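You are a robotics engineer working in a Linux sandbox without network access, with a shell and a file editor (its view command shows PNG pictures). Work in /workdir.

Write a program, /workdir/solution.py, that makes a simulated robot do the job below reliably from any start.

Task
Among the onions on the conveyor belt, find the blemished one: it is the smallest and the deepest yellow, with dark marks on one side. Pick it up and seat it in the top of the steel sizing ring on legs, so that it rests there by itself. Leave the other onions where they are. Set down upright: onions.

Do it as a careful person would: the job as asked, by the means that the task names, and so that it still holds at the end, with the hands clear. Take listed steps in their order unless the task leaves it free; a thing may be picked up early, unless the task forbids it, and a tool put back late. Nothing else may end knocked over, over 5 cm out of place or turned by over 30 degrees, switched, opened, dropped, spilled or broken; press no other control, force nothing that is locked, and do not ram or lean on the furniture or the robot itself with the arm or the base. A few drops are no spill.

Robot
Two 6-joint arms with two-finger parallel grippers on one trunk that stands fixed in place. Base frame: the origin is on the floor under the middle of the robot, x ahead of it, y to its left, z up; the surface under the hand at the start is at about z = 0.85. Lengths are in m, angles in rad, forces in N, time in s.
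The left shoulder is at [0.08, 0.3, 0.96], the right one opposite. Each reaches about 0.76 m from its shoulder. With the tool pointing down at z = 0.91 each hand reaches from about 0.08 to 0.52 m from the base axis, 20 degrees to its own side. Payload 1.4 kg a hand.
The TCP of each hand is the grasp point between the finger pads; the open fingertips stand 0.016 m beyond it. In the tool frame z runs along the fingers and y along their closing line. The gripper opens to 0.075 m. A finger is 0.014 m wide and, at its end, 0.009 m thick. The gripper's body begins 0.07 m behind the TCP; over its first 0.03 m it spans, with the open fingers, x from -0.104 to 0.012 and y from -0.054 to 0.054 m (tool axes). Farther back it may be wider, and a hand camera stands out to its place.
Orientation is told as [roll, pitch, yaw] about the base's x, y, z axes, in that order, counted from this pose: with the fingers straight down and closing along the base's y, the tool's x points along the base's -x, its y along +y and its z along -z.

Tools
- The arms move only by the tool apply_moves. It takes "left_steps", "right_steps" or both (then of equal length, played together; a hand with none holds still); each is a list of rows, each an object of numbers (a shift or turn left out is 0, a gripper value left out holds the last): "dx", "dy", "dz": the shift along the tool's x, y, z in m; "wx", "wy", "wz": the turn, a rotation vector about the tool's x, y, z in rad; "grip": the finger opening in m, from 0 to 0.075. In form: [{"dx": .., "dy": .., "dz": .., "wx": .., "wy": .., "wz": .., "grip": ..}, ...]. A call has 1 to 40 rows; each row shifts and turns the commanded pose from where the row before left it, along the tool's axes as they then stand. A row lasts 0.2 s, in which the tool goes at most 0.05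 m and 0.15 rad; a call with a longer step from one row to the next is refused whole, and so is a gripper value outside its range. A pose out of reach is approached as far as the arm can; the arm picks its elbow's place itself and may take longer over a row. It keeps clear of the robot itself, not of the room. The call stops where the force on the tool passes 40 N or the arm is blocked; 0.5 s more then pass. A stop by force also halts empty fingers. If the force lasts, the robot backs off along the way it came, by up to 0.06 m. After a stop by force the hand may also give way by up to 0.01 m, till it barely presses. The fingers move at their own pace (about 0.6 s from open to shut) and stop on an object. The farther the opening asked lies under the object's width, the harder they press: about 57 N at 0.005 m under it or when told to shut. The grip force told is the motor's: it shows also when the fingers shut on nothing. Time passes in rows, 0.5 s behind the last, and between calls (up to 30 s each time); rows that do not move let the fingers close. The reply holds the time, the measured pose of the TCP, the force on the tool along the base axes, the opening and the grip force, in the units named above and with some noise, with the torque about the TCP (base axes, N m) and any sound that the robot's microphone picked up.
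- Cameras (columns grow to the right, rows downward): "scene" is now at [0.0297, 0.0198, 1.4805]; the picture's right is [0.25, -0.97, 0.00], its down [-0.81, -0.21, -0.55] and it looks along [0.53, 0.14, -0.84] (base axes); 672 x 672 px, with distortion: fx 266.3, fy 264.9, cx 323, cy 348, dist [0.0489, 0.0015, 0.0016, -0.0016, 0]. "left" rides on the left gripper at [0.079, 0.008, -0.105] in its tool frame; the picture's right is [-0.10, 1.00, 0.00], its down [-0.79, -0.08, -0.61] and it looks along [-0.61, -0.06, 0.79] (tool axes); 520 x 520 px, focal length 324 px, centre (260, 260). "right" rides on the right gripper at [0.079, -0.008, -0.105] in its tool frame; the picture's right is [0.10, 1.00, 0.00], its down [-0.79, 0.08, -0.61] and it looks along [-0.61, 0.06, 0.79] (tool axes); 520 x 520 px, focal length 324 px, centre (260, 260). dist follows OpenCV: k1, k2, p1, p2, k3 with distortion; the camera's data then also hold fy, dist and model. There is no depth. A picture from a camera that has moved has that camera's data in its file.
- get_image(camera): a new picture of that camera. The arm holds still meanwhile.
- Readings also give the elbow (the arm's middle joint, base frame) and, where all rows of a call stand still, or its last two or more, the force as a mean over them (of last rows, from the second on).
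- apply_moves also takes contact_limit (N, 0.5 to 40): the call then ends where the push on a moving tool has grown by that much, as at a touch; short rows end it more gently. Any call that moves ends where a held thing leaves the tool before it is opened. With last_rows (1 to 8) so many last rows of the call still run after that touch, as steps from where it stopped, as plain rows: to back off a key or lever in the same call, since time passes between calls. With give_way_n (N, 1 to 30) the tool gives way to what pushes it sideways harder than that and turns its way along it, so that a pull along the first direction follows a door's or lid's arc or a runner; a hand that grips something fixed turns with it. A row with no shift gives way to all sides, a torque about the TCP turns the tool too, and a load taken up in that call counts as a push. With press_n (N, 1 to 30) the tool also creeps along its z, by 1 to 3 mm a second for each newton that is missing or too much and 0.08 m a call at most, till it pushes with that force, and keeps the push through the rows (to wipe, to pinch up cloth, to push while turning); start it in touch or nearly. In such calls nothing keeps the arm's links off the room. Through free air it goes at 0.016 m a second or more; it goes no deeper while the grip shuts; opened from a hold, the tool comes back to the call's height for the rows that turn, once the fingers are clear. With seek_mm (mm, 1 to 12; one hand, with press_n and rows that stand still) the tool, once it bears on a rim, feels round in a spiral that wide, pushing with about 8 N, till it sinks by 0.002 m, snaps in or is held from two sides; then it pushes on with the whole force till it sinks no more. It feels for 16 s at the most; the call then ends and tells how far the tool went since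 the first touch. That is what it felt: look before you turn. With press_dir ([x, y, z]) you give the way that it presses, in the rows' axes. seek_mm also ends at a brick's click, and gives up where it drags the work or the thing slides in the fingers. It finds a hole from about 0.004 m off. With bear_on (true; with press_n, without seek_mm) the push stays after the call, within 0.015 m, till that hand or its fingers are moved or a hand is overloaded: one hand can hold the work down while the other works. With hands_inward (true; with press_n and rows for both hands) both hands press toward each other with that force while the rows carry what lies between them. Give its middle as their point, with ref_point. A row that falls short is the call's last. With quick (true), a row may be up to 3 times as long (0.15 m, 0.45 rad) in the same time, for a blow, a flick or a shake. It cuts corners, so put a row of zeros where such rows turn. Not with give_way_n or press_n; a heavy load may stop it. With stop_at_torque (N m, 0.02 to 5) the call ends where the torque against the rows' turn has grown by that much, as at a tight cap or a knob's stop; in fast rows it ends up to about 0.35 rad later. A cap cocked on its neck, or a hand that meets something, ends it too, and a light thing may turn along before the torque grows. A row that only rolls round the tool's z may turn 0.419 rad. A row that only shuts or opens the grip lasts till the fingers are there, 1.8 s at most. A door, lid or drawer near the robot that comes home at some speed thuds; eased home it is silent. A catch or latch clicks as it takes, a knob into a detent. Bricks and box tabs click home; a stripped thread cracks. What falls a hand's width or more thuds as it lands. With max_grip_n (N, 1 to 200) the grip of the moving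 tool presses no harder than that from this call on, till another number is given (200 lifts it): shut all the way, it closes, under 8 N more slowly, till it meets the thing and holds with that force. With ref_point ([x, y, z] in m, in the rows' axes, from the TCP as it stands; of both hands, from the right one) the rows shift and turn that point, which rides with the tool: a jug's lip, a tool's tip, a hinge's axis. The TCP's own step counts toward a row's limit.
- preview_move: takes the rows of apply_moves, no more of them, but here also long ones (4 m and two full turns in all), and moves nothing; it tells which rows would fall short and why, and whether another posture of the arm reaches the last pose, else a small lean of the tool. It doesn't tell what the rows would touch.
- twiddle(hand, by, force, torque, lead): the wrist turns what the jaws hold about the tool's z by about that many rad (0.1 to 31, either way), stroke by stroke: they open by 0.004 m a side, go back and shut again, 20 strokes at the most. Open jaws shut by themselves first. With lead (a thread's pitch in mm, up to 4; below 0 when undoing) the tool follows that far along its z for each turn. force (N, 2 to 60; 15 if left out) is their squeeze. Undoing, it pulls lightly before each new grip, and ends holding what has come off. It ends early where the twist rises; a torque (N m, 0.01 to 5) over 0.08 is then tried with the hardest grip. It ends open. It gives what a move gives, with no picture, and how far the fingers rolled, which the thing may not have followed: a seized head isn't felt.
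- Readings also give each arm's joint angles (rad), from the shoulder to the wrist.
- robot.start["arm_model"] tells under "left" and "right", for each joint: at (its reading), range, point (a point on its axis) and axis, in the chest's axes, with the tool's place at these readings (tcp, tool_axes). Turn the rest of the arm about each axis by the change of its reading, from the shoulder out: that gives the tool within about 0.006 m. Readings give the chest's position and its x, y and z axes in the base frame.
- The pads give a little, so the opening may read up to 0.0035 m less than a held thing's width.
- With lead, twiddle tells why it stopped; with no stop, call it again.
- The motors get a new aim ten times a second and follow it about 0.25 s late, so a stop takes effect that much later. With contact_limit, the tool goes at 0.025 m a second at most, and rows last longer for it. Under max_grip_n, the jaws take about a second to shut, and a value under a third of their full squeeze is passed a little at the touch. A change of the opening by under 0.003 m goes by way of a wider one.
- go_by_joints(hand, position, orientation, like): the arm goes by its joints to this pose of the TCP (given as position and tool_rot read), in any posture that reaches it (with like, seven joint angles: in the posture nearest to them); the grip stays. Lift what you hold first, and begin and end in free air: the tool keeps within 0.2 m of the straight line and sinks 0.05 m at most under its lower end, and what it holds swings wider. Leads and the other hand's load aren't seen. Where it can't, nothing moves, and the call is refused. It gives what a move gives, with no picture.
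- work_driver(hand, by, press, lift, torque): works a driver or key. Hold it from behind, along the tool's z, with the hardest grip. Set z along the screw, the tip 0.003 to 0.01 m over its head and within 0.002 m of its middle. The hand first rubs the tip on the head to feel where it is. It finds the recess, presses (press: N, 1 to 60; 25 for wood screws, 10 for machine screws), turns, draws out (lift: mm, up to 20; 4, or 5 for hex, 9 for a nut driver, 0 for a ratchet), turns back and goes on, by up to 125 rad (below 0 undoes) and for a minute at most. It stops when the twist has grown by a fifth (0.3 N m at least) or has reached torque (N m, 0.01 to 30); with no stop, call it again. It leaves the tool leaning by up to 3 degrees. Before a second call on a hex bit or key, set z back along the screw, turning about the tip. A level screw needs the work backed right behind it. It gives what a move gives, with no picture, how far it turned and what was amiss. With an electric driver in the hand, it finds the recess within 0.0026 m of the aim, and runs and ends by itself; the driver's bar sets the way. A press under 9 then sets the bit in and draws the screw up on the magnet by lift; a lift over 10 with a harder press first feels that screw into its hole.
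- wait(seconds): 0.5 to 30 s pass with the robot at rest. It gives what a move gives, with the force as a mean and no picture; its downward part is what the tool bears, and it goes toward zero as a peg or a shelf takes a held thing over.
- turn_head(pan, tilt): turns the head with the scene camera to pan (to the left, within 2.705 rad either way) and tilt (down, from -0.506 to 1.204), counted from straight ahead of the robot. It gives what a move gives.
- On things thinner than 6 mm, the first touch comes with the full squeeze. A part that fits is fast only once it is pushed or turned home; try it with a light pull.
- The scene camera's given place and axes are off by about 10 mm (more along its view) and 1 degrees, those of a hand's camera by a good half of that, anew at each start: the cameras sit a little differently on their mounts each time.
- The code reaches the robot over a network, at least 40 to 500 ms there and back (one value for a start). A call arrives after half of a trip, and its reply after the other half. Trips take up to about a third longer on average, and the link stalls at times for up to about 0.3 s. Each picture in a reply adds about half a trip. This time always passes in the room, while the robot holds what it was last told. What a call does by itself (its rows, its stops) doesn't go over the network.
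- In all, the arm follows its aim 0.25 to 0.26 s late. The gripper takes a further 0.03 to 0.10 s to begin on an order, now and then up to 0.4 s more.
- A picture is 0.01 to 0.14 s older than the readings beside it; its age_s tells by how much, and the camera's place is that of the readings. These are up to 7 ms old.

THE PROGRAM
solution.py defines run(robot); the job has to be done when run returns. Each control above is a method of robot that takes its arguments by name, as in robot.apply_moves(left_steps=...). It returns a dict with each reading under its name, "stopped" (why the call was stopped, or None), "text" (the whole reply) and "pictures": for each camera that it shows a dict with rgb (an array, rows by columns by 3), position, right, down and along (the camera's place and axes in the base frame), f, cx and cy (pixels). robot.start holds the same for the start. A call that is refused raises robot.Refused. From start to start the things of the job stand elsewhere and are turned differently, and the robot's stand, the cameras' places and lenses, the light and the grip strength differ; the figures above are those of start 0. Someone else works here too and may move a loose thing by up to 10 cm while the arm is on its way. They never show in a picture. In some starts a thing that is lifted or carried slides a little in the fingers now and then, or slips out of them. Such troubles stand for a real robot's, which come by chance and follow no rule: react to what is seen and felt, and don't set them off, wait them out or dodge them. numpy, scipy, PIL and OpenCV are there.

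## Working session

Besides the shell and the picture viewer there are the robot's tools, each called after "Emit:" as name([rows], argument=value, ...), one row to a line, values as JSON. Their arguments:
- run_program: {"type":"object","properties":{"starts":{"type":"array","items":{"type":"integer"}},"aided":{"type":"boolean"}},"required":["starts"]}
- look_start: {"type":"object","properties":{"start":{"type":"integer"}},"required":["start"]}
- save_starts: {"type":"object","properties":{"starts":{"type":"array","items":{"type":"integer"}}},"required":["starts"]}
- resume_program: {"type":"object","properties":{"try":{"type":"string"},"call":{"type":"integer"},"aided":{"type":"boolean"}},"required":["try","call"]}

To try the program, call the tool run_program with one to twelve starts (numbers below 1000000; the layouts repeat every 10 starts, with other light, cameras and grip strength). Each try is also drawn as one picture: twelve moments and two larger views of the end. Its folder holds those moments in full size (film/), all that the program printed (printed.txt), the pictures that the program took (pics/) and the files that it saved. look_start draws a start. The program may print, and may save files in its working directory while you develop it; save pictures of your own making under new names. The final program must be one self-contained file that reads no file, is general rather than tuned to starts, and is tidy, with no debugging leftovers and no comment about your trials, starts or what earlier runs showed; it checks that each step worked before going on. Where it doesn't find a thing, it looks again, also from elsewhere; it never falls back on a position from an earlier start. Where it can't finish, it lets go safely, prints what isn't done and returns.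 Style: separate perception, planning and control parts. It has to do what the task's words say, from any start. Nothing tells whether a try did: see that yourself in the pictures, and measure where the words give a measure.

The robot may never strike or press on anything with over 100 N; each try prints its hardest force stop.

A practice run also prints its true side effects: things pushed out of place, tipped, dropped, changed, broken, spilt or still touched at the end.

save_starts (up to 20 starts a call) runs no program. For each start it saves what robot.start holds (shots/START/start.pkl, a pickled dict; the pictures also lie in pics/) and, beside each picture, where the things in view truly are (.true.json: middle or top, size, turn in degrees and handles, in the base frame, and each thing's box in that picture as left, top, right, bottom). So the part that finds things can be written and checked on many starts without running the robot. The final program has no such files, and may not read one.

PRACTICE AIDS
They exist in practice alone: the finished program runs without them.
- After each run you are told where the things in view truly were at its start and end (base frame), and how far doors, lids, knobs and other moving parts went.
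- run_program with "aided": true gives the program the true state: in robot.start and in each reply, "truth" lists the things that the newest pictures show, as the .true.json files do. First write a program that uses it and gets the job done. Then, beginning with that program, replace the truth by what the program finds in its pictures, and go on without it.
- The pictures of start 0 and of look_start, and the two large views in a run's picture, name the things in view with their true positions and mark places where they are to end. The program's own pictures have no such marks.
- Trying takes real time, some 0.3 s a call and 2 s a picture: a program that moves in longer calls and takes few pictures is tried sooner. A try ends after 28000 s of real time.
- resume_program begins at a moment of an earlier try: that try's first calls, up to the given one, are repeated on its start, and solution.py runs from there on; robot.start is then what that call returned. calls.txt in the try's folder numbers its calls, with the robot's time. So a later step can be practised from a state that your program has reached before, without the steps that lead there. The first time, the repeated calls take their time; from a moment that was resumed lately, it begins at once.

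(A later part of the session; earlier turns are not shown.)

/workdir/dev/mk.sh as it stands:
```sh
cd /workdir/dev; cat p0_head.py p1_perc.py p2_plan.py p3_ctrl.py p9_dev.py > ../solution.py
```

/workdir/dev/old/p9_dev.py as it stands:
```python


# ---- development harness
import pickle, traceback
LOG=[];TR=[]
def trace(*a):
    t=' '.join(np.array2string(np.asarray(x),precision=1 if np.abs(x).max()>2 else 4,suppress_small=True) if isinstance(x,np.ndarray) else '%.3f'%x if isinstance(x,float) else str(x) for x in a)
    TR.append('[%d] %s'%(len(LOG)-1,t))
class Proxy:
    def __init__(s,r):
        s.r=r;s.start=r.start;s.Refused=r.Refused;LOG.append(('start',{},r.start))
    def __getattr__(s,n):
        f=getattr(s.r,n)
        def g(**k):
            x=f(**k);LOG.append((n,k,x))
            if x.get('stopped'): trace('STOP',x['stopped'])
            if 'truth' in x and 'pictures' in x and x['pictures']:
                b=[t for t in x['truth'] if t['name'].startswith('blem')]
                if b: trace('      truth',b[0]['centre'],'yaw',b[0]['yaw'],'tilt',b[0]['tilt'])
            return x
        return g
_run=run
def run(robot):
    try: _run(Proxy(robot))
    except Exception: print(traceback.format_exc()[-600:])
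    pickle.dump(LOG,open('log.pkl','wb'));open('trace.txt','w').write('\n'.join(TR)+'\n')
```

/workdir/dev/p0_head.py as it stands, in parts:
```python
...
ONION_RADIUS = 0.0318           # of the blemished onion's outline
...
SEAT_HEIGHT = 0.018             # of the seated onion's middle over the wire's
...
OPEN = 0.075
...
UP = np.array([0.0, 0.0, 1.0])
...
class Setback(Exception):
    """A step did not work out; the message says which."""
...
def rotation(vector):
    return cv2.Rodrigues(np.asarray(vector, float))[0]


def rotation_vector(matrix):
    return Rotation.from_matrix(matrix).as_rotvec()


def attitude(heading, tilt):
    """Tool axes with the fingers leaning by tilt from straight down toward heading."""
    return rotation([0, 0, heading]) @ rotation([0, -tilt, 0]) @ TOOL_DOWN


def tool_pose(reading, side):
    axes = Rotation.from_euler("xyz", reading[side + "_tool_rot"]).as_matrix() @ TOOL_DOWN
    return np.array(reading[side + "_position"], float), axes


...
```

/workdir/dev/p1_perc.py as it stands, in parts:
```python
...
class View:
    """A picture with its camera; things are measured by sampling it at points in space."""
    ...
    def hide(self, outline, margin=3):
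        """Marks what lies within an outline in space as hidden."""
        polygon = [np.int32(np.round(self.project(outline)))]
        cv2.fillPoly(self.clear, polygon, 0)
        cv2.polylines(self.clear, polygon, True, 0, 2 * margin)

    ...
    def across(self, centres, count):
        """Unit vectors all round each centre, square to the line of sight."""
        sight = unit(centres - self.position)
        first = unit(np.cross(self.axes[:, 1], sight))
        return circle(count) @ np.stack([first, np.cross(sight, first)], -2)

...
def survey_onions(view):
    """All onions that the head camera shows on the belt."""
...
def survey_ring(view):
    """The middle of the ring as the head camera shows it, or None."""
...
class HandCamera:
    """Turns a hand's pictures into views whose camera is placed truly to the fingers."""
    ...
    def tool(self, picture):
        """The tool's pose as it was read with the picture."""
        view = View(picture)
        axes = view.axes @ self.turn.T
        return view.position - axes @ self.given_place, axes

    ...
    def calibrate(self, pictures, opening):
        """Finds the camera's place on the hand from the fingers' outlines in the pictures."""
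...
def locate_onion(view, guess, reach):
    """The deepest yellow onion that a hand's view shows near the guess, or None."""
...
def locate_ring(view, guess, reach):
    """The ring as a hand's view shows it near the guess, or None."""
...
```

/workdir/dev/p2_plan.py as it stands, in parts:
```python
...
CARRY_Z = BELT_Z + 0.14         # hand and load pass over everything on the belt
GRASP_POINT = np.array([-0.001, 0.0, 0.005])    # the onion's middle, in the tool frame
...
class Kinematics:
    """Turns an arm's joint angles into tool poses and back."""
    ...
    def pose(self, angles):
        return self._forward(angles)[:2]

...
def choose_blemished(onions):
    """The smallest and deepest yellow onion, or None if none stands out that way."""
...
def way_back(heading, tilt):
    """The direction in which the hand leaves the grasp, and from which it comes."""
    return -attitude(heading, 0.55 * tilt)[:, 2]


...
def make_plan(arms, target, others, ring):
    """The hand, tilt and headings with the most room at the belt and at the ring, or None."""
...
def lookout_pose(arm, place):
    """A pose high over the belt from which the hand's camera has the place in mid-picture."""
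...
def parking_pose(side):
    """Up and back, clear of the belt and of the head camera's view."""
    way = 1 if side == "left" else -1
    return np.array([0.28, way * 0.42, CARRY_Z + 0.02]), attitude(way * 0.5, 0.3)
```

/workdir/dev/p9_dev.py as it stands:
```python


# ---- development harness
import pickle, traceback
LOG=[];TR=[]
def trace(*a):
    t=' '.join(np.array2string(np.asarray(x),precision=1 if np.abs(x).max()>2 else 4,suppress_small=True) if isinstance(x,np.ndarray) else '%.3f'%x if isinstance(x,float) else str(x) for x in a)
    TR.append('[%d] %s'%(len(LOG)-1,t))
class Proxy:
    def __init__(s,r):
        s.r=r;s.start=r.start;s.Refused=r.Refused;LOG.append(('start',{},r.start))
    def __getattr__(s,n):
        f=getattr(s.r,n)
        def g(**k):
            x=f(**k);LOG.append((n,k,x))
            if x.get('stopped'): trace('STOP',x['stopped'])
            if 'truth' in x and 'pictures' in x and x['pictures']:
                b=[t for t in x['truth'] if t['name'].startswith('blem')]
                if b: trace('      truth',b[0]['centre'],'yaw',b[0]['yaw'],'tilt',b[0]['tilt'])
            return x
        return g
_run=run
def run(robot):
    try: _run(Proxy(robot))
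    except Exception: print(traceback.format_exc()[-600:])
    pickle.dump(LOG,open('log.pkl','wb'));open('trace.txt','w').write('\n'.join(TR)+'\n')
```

View /workdir/runs/006_start9/pics/007_scene.png

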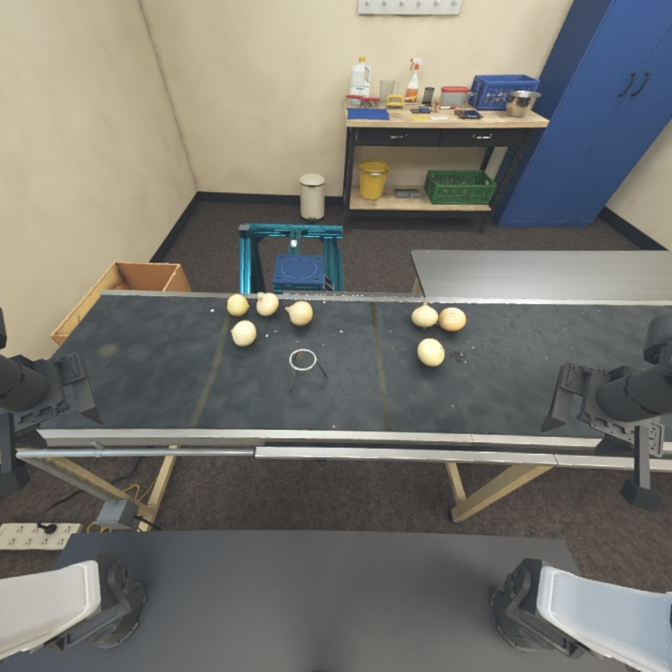

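```bash
cd /workdir/dev; cat > p3_ctrl.py <<'E'
# ----------------------------------------------------------------- control

GRIP_FORCE = 30.0
JOINT_SLACK = np.array([4.0, 12.0, 8.0, 8.0, 6.0, 5.0]) / 1000    # lead that overcomes friction


class Hand:
    """One arm with its gripper and camera.

    The joints are soft and stick, so the tool rests up to a centimetre off its
    command.  Coarse moves just aim the command; fine ones lead each joint by its
    sag and its friction, and go by the readings.
    """

    def __init__(self, robot, side):
        self.robot, self.side = robot, side
        self.arm = Kinematics(robot.start, side)
        self.camera = HandCamera(robot.start, side)
        self.calibrated = False
        self.position, self.axes = self.command = tool_pose(robot.start, side)
        self.opening = robot.start[side + "_gripper_width"]
        self.angles = self.arm.angles(self.position, self.axes)
        self.sag = np.zeros(6)

    def _play(self, rows, **options):
        for first in range(0, len(rows), 40):
            try:
                reading = self.robot.apply_moves(
                    **{self.side + "_steps": rows[first:first + 40]}, **options)
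            except self.robot.Refused as refusal:
                self.command = self.position, self.axes
                raise Setback(f"a move was refused: {refusal}") from refusal
            self.position, self.axes = tool_pose(reading, self.side)
            self.opening = reading[self.side + "_gripper_width"]
            if reading["stopped"]:
                self.command = self.position, self.axes
                raise Setback(f"a move was stopped: {reading['stopped']}")
        self._learn_sag()

    def _learn_sag(self):
        angles = self.arm.angles(self.position, self.axes)
        lead, moved = self.arm.angles(*self.command) - angles, angles - self.angles
        self.sag = np.where(np.abs(moved) > 0.004, lead - np.sign(moved) * JOINT_SLACK,
                            np.clip(self.sag, lead - JOINT_SLACK, lead + JOINT_SLACK))
        self.angles = angles

    def travel(self, *poses, stride=0.03):
        """Takes the command in straight lines through the poses (position, axes)."""
        rows = []
        for goal, goal_axes in poses:
            position, axes = self.command
            turn = rotation_vector(axes.T @ goal_axes)
            count = 1 + int(max(np.linalg.norm(goal - position) / stride,
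                                np.linalg.norm(turn) / 0.1))
            for _ in range(count):
                step = np.r_[(goal - position) @ axes, turn] / count
                rows.append(dict(zip(("dx", "dy", "dz", "wx", "wy", "wz"), map(float, step))))
                axes = axes @ rotation(turn / count)
            self.command = goal, goal_axes
        self._play(rows)

    def bring(self, point, goal, axes, stride=0.008):
        """Brings a point of the tool frame to the goal, in one fine move."""
        angles = self.arm.angles(goal - axes @ point, axes)
        lead = self.sag + np.clip((angles - self.angles) / 0.002, -1, 1) * JOINT_SLACK
        self.travel(self.arm.pose(self.angles + lead), self.arm.pose(angles + lead), stride=stride)
        trace("   bring err", (self.from_tool(point) - goal) * 1e3, "rot", rotation_vector(self.axes @ axes.T) * 1e3)

    def settle(self, point, goal, axes, tolerance):
        """Repeats the fine move until the point is within tolerance (x, y, z) of the goal."""
        for _ in range(4):
            if np.all(np.abs(self.from_tool(point) - goal) < tolerance):
                break
            self.bring(point, goal, axes)

    def rise(self, direction=UP, stride=0.012):
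        """Goes up to carrying height along a direction."""
        missing = CARRY_Z - self.position[2]
        if missing > 0.015:
            goal = self.position + missing * direction / direction[2]
            self.bring(np.zeros(3), goal, self.axes, stride)

    def park(self):
        self.rise(stride=0.03)
        self.travel(parking_pose(self.side), stride=0.04)

    def grip(self, opening):
        self._play([{"grip": opening}, {}], max_grip_n=GRIP_FORCE)

    def holds_onion(self):
        return 1.5 * ONION_RADIUS < self.opening < OPEN - 0.003

    def look(self):
        picture = self.robot.get_image(camera=self.side)["pictures"][self.side]
        if not self.calibrated and self.opening > OPEN - 0.002:
            self.calibrated = self.camera.calibrate(
                [self.robot.start["pictures"][self.side], picture], self.opening)
        self.position, self.axes = self.camera.tool(picture)
        return self.camera.view(picture, self.opening)

    def to_tool(self, point):
        return (point - self.position) @ self.axes

    def from_tool(self, point):
        return self.position + self.axes @ point


class Job:
    """The steps of the job; each checks its result and raises Setback if that is amiss."""

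    ATTEMPTS = 4

    def __init__(self, robot):
        self.robot = robot
        self.hands = {side: Hand(robot, side) for side in ("left", "right")}
        self.hand = None
        self.target, self.others, self.ring = None, [], None
        self.plan = None
        self.way_out = UP
        self.held = GRASP_POINT     # the onion's middle in the tool frame
        self.offset = np.zeros(3)   # from the head camera's places to the hand's

    def run(self):
        for hand in self.hands.values():
            hand.park()
        for _ in range(self.ATTEMPTS):
            try:
                self.survey()
                self.plan = make_plan({side: hand.arm for side, hand in self.hands.items()},
                                      self.target, self.others, self.ring)
                trace("plan", self.plan)
                self.hand = self.hands[self.plan.side]
                self.pick()
                self.seat()
                self.hand.park()
                break
            except Setback as setback:
                print(setback)
                trace("SETBACK", setback)
                self.hand.look()
                self.robot.get_image(camera="scene")
                if self.hand.holds_onion():
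                    break
                self.hand.grip(OPEN)
                self.hand.rise(self.way_out)
                self.hand.park()
        self.robot.get_image(camera="scene")

    def head_views(self):
        for pan, tilt in ((0.0, 0.85), (0.4, 0.8), (-0.4, 0.8)):
            self.robot.turn_head(pan=pan, tilt=tilt)
            yield View(self.robot.get_image(camera="scene")["pictures"]["scene"])

    def survey(self):
        for view in self.head_views():
            onions = survey_onions(view)
            self.target, self.ring = choose_blemished(onions), survey_ring(view)
            if self.target is not None and self.ring is not None:
                self.others = [onion for onion in onions if onion is not self.target]
                return
        raise Setback("the blemished onion or the ring is not in sight")

    def find_target(self, guess, reach):
        onion = locate_onion(self.hand.look(), guess, reach)
        if onion is None:
            raise Setback("the onion is no longer where it was")
        trace("onion", onion.centre, self.hand.to_tool(onion.centre) * 1e3, onion.depth_of_yellow, onion.support)
        return onion.centre

    def pick(self):
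        hand, plan = self.hand, self.plan
        axes, back = attitude(plan.pick_heading, plan.tilt), way_back(plan.pick_heading, plan.tilt)
        hand.travel(lookout_pose(hand.arm, self.target.centre))
        centre = self.find_target(self.target.centre, 0.06)
        hand.travel((centre - axes @ GRASP_POINT + 0.095 * back / back[2], axes))
        centre = self.find_target(centre, 0.035)
        self.way_out = back
        for distance in (0.06, 0.035, 0.015, 0.0):
            hand.settle(GRASP_POINT, centre + distance * back, axes, [0.002, 0.002, 0.003])
            centre = self.find_target(centre, 0.015)
        hand.settle(GRASP_POINT, centre, axes, [0.0015, 0.0015, 0.002])
        self.offset = centre - self.target.centre
        self.held = hand.to_tool(centre)
        hand.grip(0.0)
        if not hand.holds_onion():
            raise Setback("the fingers did not close on the onion")
        self.watch_load()
        hand.rise(back)
        self.way_out = UP
        self.watch_load()

    def watch_load(self):
        """Looks where the onion sits in the fingers; returns the view with it masked out."""
        hand = self.hand
        view = hand.look()
        onion = locate_onion(view, hand.from_tool(self.held), 0.015)
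        if onion is None or not hand.holds_onion():
            raise Setback("the onion has left the fingers")
        self.held = hand.to_tool(onion.centre)
        trace("held", self.held * 1e3, hand.opening, onion.support, onion.centre)
        view.hide(onion.centre + 1.06 * ONION_RADIUS * view.across(onion.centre, 32))
        return view

    def seat(self):
        hand, plan = self.hand, self.plan
        centre = self.ring + self.offset
        axes = attitude(plan.place_heading, plan.tilt)
        hand.travel((np.r_[centre[:2], CARRY_Z + 0.01] - axes @ self.held, axes), stride=0.02)
        for height, reach in ((0.04, 0.03), (0.025, 0.008), (0.012, 0.008)):
            ring = locate_ring(self.watch_load(), centre, reach)
            if ring is not None:
                centre = ring.centre
                trace("ring", centre, np.degrees(ring.normal[:2]), ring.support)
            elif reach > 0.02:
                raise Setback("the ring is no longer where it was")
            trace("gap", (hand.from_tool(self.held) - centre) * 1e3)
            hand.settle(self.held, centre + (SEAT_HEIGHT + height) * UP, axes, [0.002, 0.002, 0.004])
        hand.look()
        for height in (0.006, 0.001):
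            hand.settle(self.held, centre + (SEAT_HEIGHT + height) * UP, axes, [0.001, 0.001, 0.0015])
            hand.look()
            trace("gap", (hand.from_tool(self.held) - centre) * 1e3)
        hand.grip(OPEN)
        hand.look()
        hand.rise(stride=0.008)
        onion = self.find_target(centre + SEAT_HEIGHT * UP, 0.015)
        trace("final", (onion - centre) * 1e3)


def run(robot):
    Job(robot).run()


E
python3 - <<'E'
s=open('p9_dev.py').read()
s=s.replace("""                if b: trace('      truth',b[0]['centre'],'yaw',b[0]['yaw'],'tilt',b[0]['tilt'])""","""                g=[t['centre'] for t in x['truth'] if 'ring' in t['name'] and 'centre' in t]
                if b: trace('      truth',b[0]['centre'],'yaw',b[0]['yaw'],'tilt',b[0]['tilt'],'ring',g)""")
s=s.replace("precision=1 if np.abs(x).max()>2 else 4","precision=1 if np.abs(x).max()>1.05 or len(x)==2 else 4")
open('p9_dev.py','w').write(s)
E
sh mk.sh
```

```text
(no output)
```

Emit:
run_program(starts=[9,1,4,6], aided=true)

```text
start 9: the program ran to its end; ended at 66 s after 50 calls; force stops 0; side effects: none; picture: runs/007_start9/film.png
truly, at the start (base frame, m): blemished onion middle [0.75, 0.263, 0.882], turned -151.0 degrees; small sizing ring top [0.51, 0.05, 0.915], turned 0.0 degrees; onion middle [0.574, -0.29, 0.883], turned 0.0 degrees; onion middle [0.628, 0.22, 0.885], turned 0.0 degrees; small sizing ring middle [0.511, 0.036, 0.886], turned 0.0 degrees; onion middle [0.716, -0.304, 0.886], turned 0.0 degrees; onion middle [0.708, -0.383, 0.881], turned 0.0 degrees; onion middle [0.759, 0.173, 0.881], turned 0.0 degrees; onion middle [0.715, 0.074, 0.887], turned 0.0 degrees
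truly, at the end (base frame, m): blemished onion middle [0.51, 0.048, 0.939], turned -173.0 degrees; small sizing ring top [0.51, 0.05, 0.915], turned 0.0 degrees; onion middle [0.574, -0.29, 0.883], turned 0.0 degrees; onion middle [0.628, 0.22, 0.885], turned 0.0 degrees; small sizing ring middle [0.511, 0.036, 0.886], turned 0.0 degrees; onion middle [0.708, -0.383, 0.881], turned 0.0 degrees

start 1: the program ran to its end; ended at 70 s after 52 calls; force stops 0; side effects: none; picture: runs/007_start1/film.png
truly, at the start (base frame, m): blemished onion middle [0.6, 0.136, 0.882], turned -7.0 degrees; small sizing ring top [0.51, 0.05, 0.915], turned 0.0 degrees; onion middle [0.574, -0.29, 0.883], turned 0.0 degrees; onion middle [0.628, 0.22, 0.885], turned 0.0 degrees; small sizing ring middle [0.511, 0.036, 0.886], turned 0.0 degrees; onion middle [0.716, -0.304, 0.886], turned 0.0 degrees; onion middle [0.708, -0.383, 0.881], turned 0.0 degrees; onion middle [0.759, 0.173, 0.881], turned 0.0 degrees; onion middle [0.715, 0.074, 0.887], turned 0.0 degrees
truly, at the end (base frame, m): blemished onion middle [0.512, 0.051, 0.939], turned -22.0 degrees; small sizing ring top [0.51, 0.05, 0.915], turned 0.0 degrees; onion middle [0.574, -0.29, 0.883], turned 0.0 degrees; onion middle [0.628, 0.22, 0.885], turned 0.0 degrees; small sizing ring middle [0.511, 0.035, 0.886], turned 0.0 degrees

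start 4: the program ran to its end; ended at 51 s after 43 calls; force stops 0; side effects: none; picture: runs/007_start4/film.png
truly, at the start (base frame, m): blemished onion middle [0.583, 0.166, 0.882], turned 73.0 degrees; small sizing ring top [0.56, 0.05, 0.915], turned 0.0 degrees; onion middle [0.624, -0.29, 0.883], turned 0.0 degrees; onion middle [0.678, 0.22, 0.885], turned 0.0 degrees; small sizing ring middle [0.561, 0.036, 0.886], turned 0.0 degrees; onion middle [0.766, -0.304, 0.886], turned 0.0 degrees; onion middle [0.758, -0.383, 0.881], turned 0.0 degrees; onion middle [0.809, 0.173, 0.881], turned 0.0 degrees; onion middle [0.765, 0.074, 0.887], turned 0.0 degrees
truly, at the end (base frame, m): blemished onion middle [0.558, 0.05, 0.94], turned 106.0 degrees; small sizing ring top [0.56, 0.05, 0.915], turned 0.0 degrees; onion middle [0.624, -0.29, 0.883], turned 0.0 degrees

start 6: the program ran to its end; ended at 55 s after 47 calls; force stops 0; side effects: none; picture: runs/007_start6/film.png
truly, at the start (base frame, m): blemished onion middle [0.671, 0.081, 0.882], turned -91.0 degrees; small sizing ring top [0.56, 0.0, 0.915], turned 0.0 degrees; onion middle [0.624, -0.34, 0.883], turned 0.0 degrees; onion middle [0.678, 0.17, 0.885], turned 0.0 degrees; small sizing ring middle [0.561, -0.014, 0.886], turned 0.0 degrees; onion middle [0.766, -0.354, 0.886], turned 0.0 degrees; onion middle [0.758, -0.433, 0.881], turned 0.0 degrees; onion middle [0.809, 0.123, 0.881], turned 0.0 degrees
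truly, at the end (base frame, m): blemished onion middle [0.561, -0.002, 0.939], turned -123.0 degrees; small sizing ring top [0.56, 0.0, 0.915], turned 0.0 degrees; onion middle [0.624, -0.34, 0.883], turned 0.0 degrees
```

```bash
cd /workdir/runs; cat 007_start9/trace.txt | cut -c1-130;  for s in 1 4 6; do echo == $s; awk '/held/{f=1} f' 007_start$s/trace.txt | cut -c1-130; done
```

```text
[1]    bring err [-0.6 -0.4  2.4] rot [ 1. -3. -2.]
[3]    bring err [-1.8  0.9  1.4] rot [ 1. -1.  4.]
[6]       truth [0.75, 0.263, 0.882] yaw -151.000 tilt 0 ring [[0.511, 0.036, 0.886]]
[6] plan Plan(side='left', tilt=np.float64(1.0471975511965976), pick_heading=np.float64(-0.1351538001989372), place_heading=np.flo
[8]       truth [0.75, 0.263, 0.882] yaw -151.000 tilt 0 ring [[0.511, 0.036, 0.886]]
[8] onion [0.7477 0.2602 0.8918] [-75.4 -10.1 166.9] 0.388 0.877
[10]       truth [0.75, 0.263, 0.882] yaw -151.000 tilt 0 ring [[0.511, 0.036, 0.886]]
[10] onion [0.7505 0.2686 0.8919] [ 39.7  11.2 105.2] 0.422 0.887
[11]    bring err [1.  0.1 2.2] rot [ -5.1 -12.2   0.1]
[12]       truth [0.75, 0.263, 0.882] yaw -151.000 tilt 0 ring [[0.511, 0.036, 0.886]]
[12] onion [0.7508 0.268  0.8895] [31.  -0.5 59.3] 0.437 0.777
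[13]    bring err [ 1.1 -0.3  0.8] rot [ 0.2 -5.9 -1.1]
[14]       truth [0.75, 0.263, 0.882] yaw -151.000 tilt 0 ring [[0.511, 0.036, 0.886]]
[14] onion [0.7512 0.2634 0.8878] [16.9 -4.5 36.7] 0.443 0.882
[15]    bring err [-0.0581  0.8642 -0.7499] rot [-0.3  5.3 -4.6]
[16]       truth [0.75, 0.263, 0.882] yaw -151.000 tilt 0 ring [[0.511, 0.036, 0.886]]
[16] onion [0.7512 0.2621 0.8881] [ 4.5 -2.1 17.7] 0.440 0.953
[17]    bring err [1.5 0.7 2.8] rot [  2.  -11.2   1.2]
[18]       truth [0.75, 0.263, 0.882] yaw -151.000 tilt 0 ring [[0.511, 0.036, 0.886]]
[18] onion [0.7502 0.2617 0.8882] [ 2.1 -0.8  3.3] 0.419 0.980
[19]    bring err [-2.9 -0.9 -6.3] rot [-3.8 17.8  1.8]
[20]    bring err [2.1 1.2 2.4] rot [ 3.8 -5.4  4. ]
[21]    bring err [-1.8 -1.7 -4.9] rot [-6.7  3.1 -8. ]
[22]    bring err [ 1.9 -0.6  7.8] rot [ 0.7 -9.  -3.4]
[24]       truth [0.75, 0.263, 0.882] yaw -151.000 tilt 0 ring [[0.511, 0.036, 0.886]]
[24] held [ 5.4 -0.   6.8] 0.060 0.935 [0.7505 0.2623 0.8881]
[25]    bring err [ -4.9  -1.9 -15.9] rot [-2.7 43.  -3.5]
[26]       truth [0.684, 0.266, 0.959] yaw -151.000 tilt 3 ring [[0.511, 0.036, 0.886]]
[26] held [ 6.  -0.2  6.1] 0.060 0.920 [0.6845 0.2687 0.9654]
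[28]       truth [0.498, 0.049, 0.978] yaw -173.000 tilt 3 ring [[0.511, 0.036, 0.886]]
[28] held [7.  0.4 6.1] 0.060 0.892 [0.4983 0.0486 0.984 ]
[28] ring [0.5122 0.0495 0.9286] [-2.4 -0.9] 0.824
[28] gap [-14.   -0.9  55.4]
[29]    bring err [-1.5  1.8 -2.8] rot [ 5.2  4.2 -4.1]
[30]       truth [0.51, 0.05, 0.978] yaw -173.000 tilt 1 ring [[0.511, 0.036, 0.886]]
[30] held [5.9 0.3 6.8] 0.060 0.917 [0.5122 0.0506 0.9836]
[30] ring [0.5132 0.0514 0.9273] [-2.4 -0.9] 0.802
[30] gap [-0.9 -0.7 56.3]
[31]    bring err [-0.0037 -0.3434  0.5518] rot [5.8 6.2 2. ]
[32]       truth [0.515, 0.048, 0.966] yaw -170.000 tilt 5 ring [[0.511, 0.036, 0.886]]
[32] held [3.3 0.  9.4] 0.060 0.901 [0.5165 0.049  0.9711]
[32] ring [0.5125 0.0514 0.9272] [-2.7 -0.7] 0.722
[32] gap [ 3.9 -2.4 43.9]
[33]    bring err [-1.7 -1.  -1.4] rot [-2.6 -0.6 -5.9]
[34]       truth [0.51, 0.05, 0.949] yaw -170.000 tilt 6 ring [[0.511, 0.036, 0.886]]
[35]    bring err [1.3 0.8 3.9] rot [-6.6 -9.8  0.8]
[36]    bring err [-1.1 -1.1 -1.4] rot [ 3.5  6.3 -1.5]
[37]    bring err [1.4 0.4 1.4] rot [-1.7 -1.1  0.8]
[38]    bring err [-0.4 -1.4 -0.8] rot [-0.5 -2.9 -2.7]
[39]       truth [0.512, 0.052, 0.944] yaw -170.000 tilt 6 ring [[0.511, 0.036, 0.887]]
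[39] gap [ 0.1 -1.4 22.7]
[40]    bring err [1.4 0.2 3.4] rot [-7.4 -8.2  0.2]
[41]    bring err [ 0.2 -2.1  3.1] rot [-0.3 -7.6  1.6]
[42]    bring err [ 0.8 -0.9  2.3] rot [-6.6 -9.8 -3.2]
[43]    bring err [ 0.8 -0.6  2.2] rot [-3.7 -4.6 -1.2]
[44]       truth [0.512, 0.05, 0.943] yaw -170.000 tilt 6 ring [[0.511, 0.036, 0.887]]
[44] gap [ 1.2 -0.9 20.8]
[46]       truth [0.51, 0.048, 0.939] yaw -173.000 tilt 16 ring [[0.511, 0.036, 0.886]]
[47]    bring err [-0.5  4.2 -6.7] rot [ 9.5 16.4  6.5]
[48]       truth [0.51, 0.048, 0.939] yaw -173.000 tilt 16 ring [[0.511, 0.036, 0.886]]
[48] onion [0.5131 0.0489 0.9467] [26.3 -4.9 26. ] 0.418 0.786
[48] final [ 0.6 -2.6 19.5]
[50]       truth [0.51, 0.048, 0.939] yaw -173.000 tilt 16 ring [[0.511, 0.036, 0.886]]
== 1
[24] held [-3.2  0.3  5. ] 0.062 0.826 [0.5961 0.1311 0.8873]
[25]    bring err [-4.4  1.7 -6.5] rot [ 4.4 19.3  4.1]
[26]       truth [0.555, 0.144, 0.976] yaw -7.000 tilt 1 ring [[0.511, 0.036, 0.886]]
[26] held [-2.6  0.   3.9] 0.062 0.963 [0.5507 0.141  0.9819]
[28]       truth [0.511, 0.05, 0.982] yaw -23.000 tilt 3 ring [[0.511, 0.036, 0.886]]
[28] held [-2.3  0.5  4.5] 0.062 0.897 [0.505  0.0473 0.9875]
[28] ring [0.5053 0.0429 0.9261] [0.2 3.5] 0.925
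[28] gap [-0.3  4.4 61.4]
[29]    bring err [ 1.8  2.8 -7.6] rot [10.6  8.   9.1]
[30]    bring err [-0.8 -1.8  1.6] rot [-5.7 -2.4 -4.6]
[31]       truth [0.511, 0.044, 0.98] yaw -24.000 tilt 3 ring [[0.511, 0.036, 0.886]]
[31] held [-2.4  0.6  5. ] 0.062 0.915 [0.5048 0.041  0.9852]
[31] ring [0.5039 0.0422 0.9264] [0.5 3.6] 0.903
[31] gap [ 0.9 -1.2 58.9]
[32]    bring err [0.8611 0.0335 0.1161] rot [-2.2 -0.9  3.4]
[33]       truth [0.511, 0.046, 0.964] yaw -23.000 tilt 2 ring [[0.511, 0.036, 0.886]]
[33] held [-2.6  0.6  4.8] 0.062 0.898 [0.5052 0.0433 0.9697]
[33] ring [0.5051 0.0443 0.9259] [0.8 3.2] 0.856
[33] gap [ 0.2 -1.  43.8]
[34]    bring err [ 1.9  2.2 -0.6] rot [ 0.0636  0.1153 -0.3596]
[35]    bring err [-1.4  0.9 -1.6] rot [ 4.6  6.7 -1.7]
[36]       truth [0.509, 0.048, 0.949] yaw -24.000 tilt 2 ring [[0.511, 0.036, 0.886]]
[37]    bring err [ 1.4 -0.9  0.3] rot [-6.9 -6.3  2.1]
[38]    bring err [-1.3  1.7 -1.5] rot [8.2 3.6 0.1]
[39]    bring err [ 1.1 -1.7  2.8] rot [-10.9  -4.1   1.2]
[40]    bring err [-2.3  1.5 -1. ] rot [11.   5.5 -3.6]
[41]       truth [0.508, 0.049, 0.944] yaw -24.000 tilt 2 ring [[0.511, 0.036, 0.886]]
[41] gap [-2.   1.9 22.8]
[42]    bring err [ 3.5 -2.3  5.4] rot [-14.7 -15.7  -1.9]
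[43]    bring err [ 1.6 -1.1  3.2] rot [  2.7 -13.9   3.4]
[44]    bring err [2.5 0.3 2.5] rot [-8.4 -8.9  2.1]
[45]    bring err [-1.2  0.9  1. ] rot [2.5 4.5 0.6]
[46]       truth [0.51, 0.049, 0.941] yaw -23.000 tilt 3 ring [[0.511, 0.035, 0.887]]
[46] gap [-1.3  0.7 19.7]
[48]       truth [0.512, 0.051, 0.939] yaw -22.000 tilt 10 ring [[0.511, 0.035, 0.886]]
[49]    bring err [ 1.6 -3.   3.4] rot [ -8.8 -11.1  -3.5]
[50]       truth [0.512, 0.051, 0.939] yaw -22.000 tilt 10 ring [[0.511, 0.035, 0.886]]
[50] onion [0.5044 0.0455 0.9442] [26.8  4.9 41.5] 0.299 0.934
[50] final [-0.6  1.2 18.2]
[52]       truth [0.512, 0.051, 0.939] yaw -22.000 tilt 10 ring [[0.511, 0.035, 0.886]]
== 4
[21] held [-0.5 -0.2  4.8] 0.065 0.819 [0.5835 0.1662 0.8822]
[22]    bring err [ -3.3   1.5 -10.2] rot [ 7.6 34.9  2.1]
[23]       truth [0.556, 0.206, 0.976] yaw 72.000 tilt 2 ring [[0.561, 0.036, 0.886]]
[23] held [-0.7 -0.1  5. ] 0.065 0.846 [0.5571 0.2085 0.9774]
[25]       truth [0.558, 0.055, 0.996] yaw 106.000 tilt 1 ring [[0.561, 0.036, 0.886]]
[25] held [-0.2  0.2  4.2] 0.065 0.940 [0.5582 0.0578 0.9954]
[25] ring [0.5603 0.0525 0.9204] [ 0.7 -0.6] 0.967
[25] gap [-2.1  5.3 75. ]
[26]    bring err [ 0.7117  0.9183 -0.6246] rot [ 5.6 10.6 -1.3]
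[27]       truth [0.561, 0.051, 0.979] yaw 106.000 tilt 1 ring [[0.561, 0.036, 0.886]]
[27] held [-0.5 -0.   4.7] 0.065 0.932 [0.5612 0.0525 0.9784]
[27] ring [0.5608 0.052  0.9209] [ 0.7 -0.7] 0.895
[27] gap [ 0.4  0.5 57.5]
[28]    bring err [ 0.3  0.3 -4.3] rot [ 3.8 10.4  4.4]
[29]    bring err [-0. -0. -7.] rot [ 2.3  4.4 -1.3]
[30]    bring err [-0.3167  0.6731  0.7332] rot [0.9 1.7 0.7]
[31]       truth [0.559, 0.05, 0.965] yaw 106.000 tilt 1 ring [[0.561, 0.036, 0.886]]
[31] held [-0.5 -0.3  4.8] 0.065 0.890 [0.56   0.052  0.9651]
[31] ring [0.5608 0.0521 0.921 ] [ 0.6 -0.9] 0.864
[31] gap [-0.8 -0.2 44.1]
[32]    bring err [ 1.2 -0.2  3.1] rot [-1.4 -2.7  0.7]
[33]       truth [0.56, 0.049, 0.955] yaw 106.000 tilt 1 ring [[0.561, 0.036, 0.886]]
[34]    bring err [-0.2041 -0.2123 -0.6905] rot [-1.4 -2.7  0.7]
[35]       truth [0.559, 0.05, 0.945] yaw 106.000 tilt 1 ring [[0.561, 0.036, 0.886]]
[35] gap [-0.5 -0.7 24. ]
[36]    bring err [ 0.0895  0.8953 -0.3017] rot [-0.  -0.   1.7]
[37]       truth [0.559, 0.05, 0.941] yaw 106.000 tilt 1 ring [[0.561, 0.036, 0.886]]
[37] gap [-0.4  0.8 19.7]
[39]       truth [0.558, 0.05, 0.94] yaw 106.000 tilt 3 ring [[0.561, 0.036, 0.886]]
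[40]    bring err [ 1.4 -0.3  9.4] rot [ -9.7 -17.4  -1.3]
[41]       truth [0.558, 0.05, 0.94] yaw 106.000 tilt 3 ring [[0.561, 0.036, 0.886]]
[41] onion [0.5577 0.0539 0.9403] [45.2 -0.3 39. ] 0.237 0.959
[41] final [-3.1  1.8 19.2]
[43]       truth [0.558, 0.05, 0.94] yaw 106.000 tilt 3 ring []
== 6
[26] held [14.1  0.1  8.1] 0.063 0.806 [0.6688 0.0798 0.8832]
[27]    bring err [ -9.1   0.3 -17.4] rot [ 12.   51.8 -11.8]
[28]       truth [0.615, 0.08, 0.955] yaw -92.000 tilt 3 ring [[0.561, -0.014, 0.886]]
[28] held [14.   0.1  8. ] 0.063 0.946 [0.6119 0.0792 0.9569]
[30]       truth [0.561, 0.001, 0.979] yaw -121.000 tilt 4 ring [[0.561, -0.014, 0.886]]
[30] held [14.4  0.1  7.2] 0.063 0.989 [0.5576 0.0023 0.9814]
[30] ring [ 0.5589 -0.0011  0.9231] [0.4 0.5] 0.896
[30] gap [-1.3  3.5 58.3]
[31]    bring err [ 0.2 -0.5  3.1] rot [ 3.6 -0.2 -3.8]
[32]       truth [0.563, -0.003, 0.982] yaw -122.000 tilt 3 ring [[0.561, -0.014, 0.886]]
[32] held [14.   0.   7.7] 0.063 0.972 [ 0.5595 -0.0018  0.9843]
[32] ring [ 0.5584 -0.001   0.9232] [0.4 0.4] 0.963
[32] gap [ 1.1 -0.7 61.1]
[33]    bring err [-0.2  1.3 -1.8] rot [1.2 3.5 2.6]
[34]       truth [0.561, -0.002, 0.963] yaw -122.000 tilt 2 ring [[0.561, -0.014, 0.886]]
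[34] held [14.   0.1  7.6] 0.063 0.970 [ 0.5582 -0.0001  0.9647]
[34] ring [ 0.5593 -0.      0.923 ] [0.6 0.3] 0.786
[34] gap [-1.1 -0.  41.6]
[35]    bring err [-0.6513 -0.137   0.1346] rot [-3.   1.3 -2.4]
[36]       truth [0.561, -0.004, 0.952] yaw -122.000 tilt 2 ring [[0.561, -0.014, 0.886]]
[37]    bring err [0.8 0.5 1.1] rot [ 0.8 -7.7  6.8]
[38]       truth [0.563, -0.002, 0.947] yaw -122.000 tilt 2 ring [[0.561, -0.014, 0.886]]
[38] gap [ 1.6  0.3 25.4]
[39]    bring err [-1.1 -1.4  0.9] rot [-2.9  0.1 -3.7]
[40]    bring err [0.7892 0.6362 0.0353] rot [ 3.2 -2.2  6. ]
[41]       truth [0.563, -0.002, 0.941] yaw -122.000 tilt 2 ring [[0.561, -0.014, 0.887]]
[41] gap [ 1.2  0.5 19.5]
[43]       truth [0.561, -0.002, 0.939] yaw -123.000 tilt 7 ring [[0.561, -0.014, 0.886]]
[44]    bring err [ 2.2 -2.1  6. ] rot [-10.5 -19.    1. ]
[45]       truth [0.561, -0.002, 0.939] yaw -123.000 tilt 7 ring [[0.561, -0.014, 0.886]]
[45] onion [0.5583 0.0006 0.9429] [49.2 -0.3 25.3] 0.321 0.945
[45] final [-1.   0.7 19.8]
[47]       truth [0.561, -0.002, 0.939] yaw -123.000 tilt 7 ring []
```

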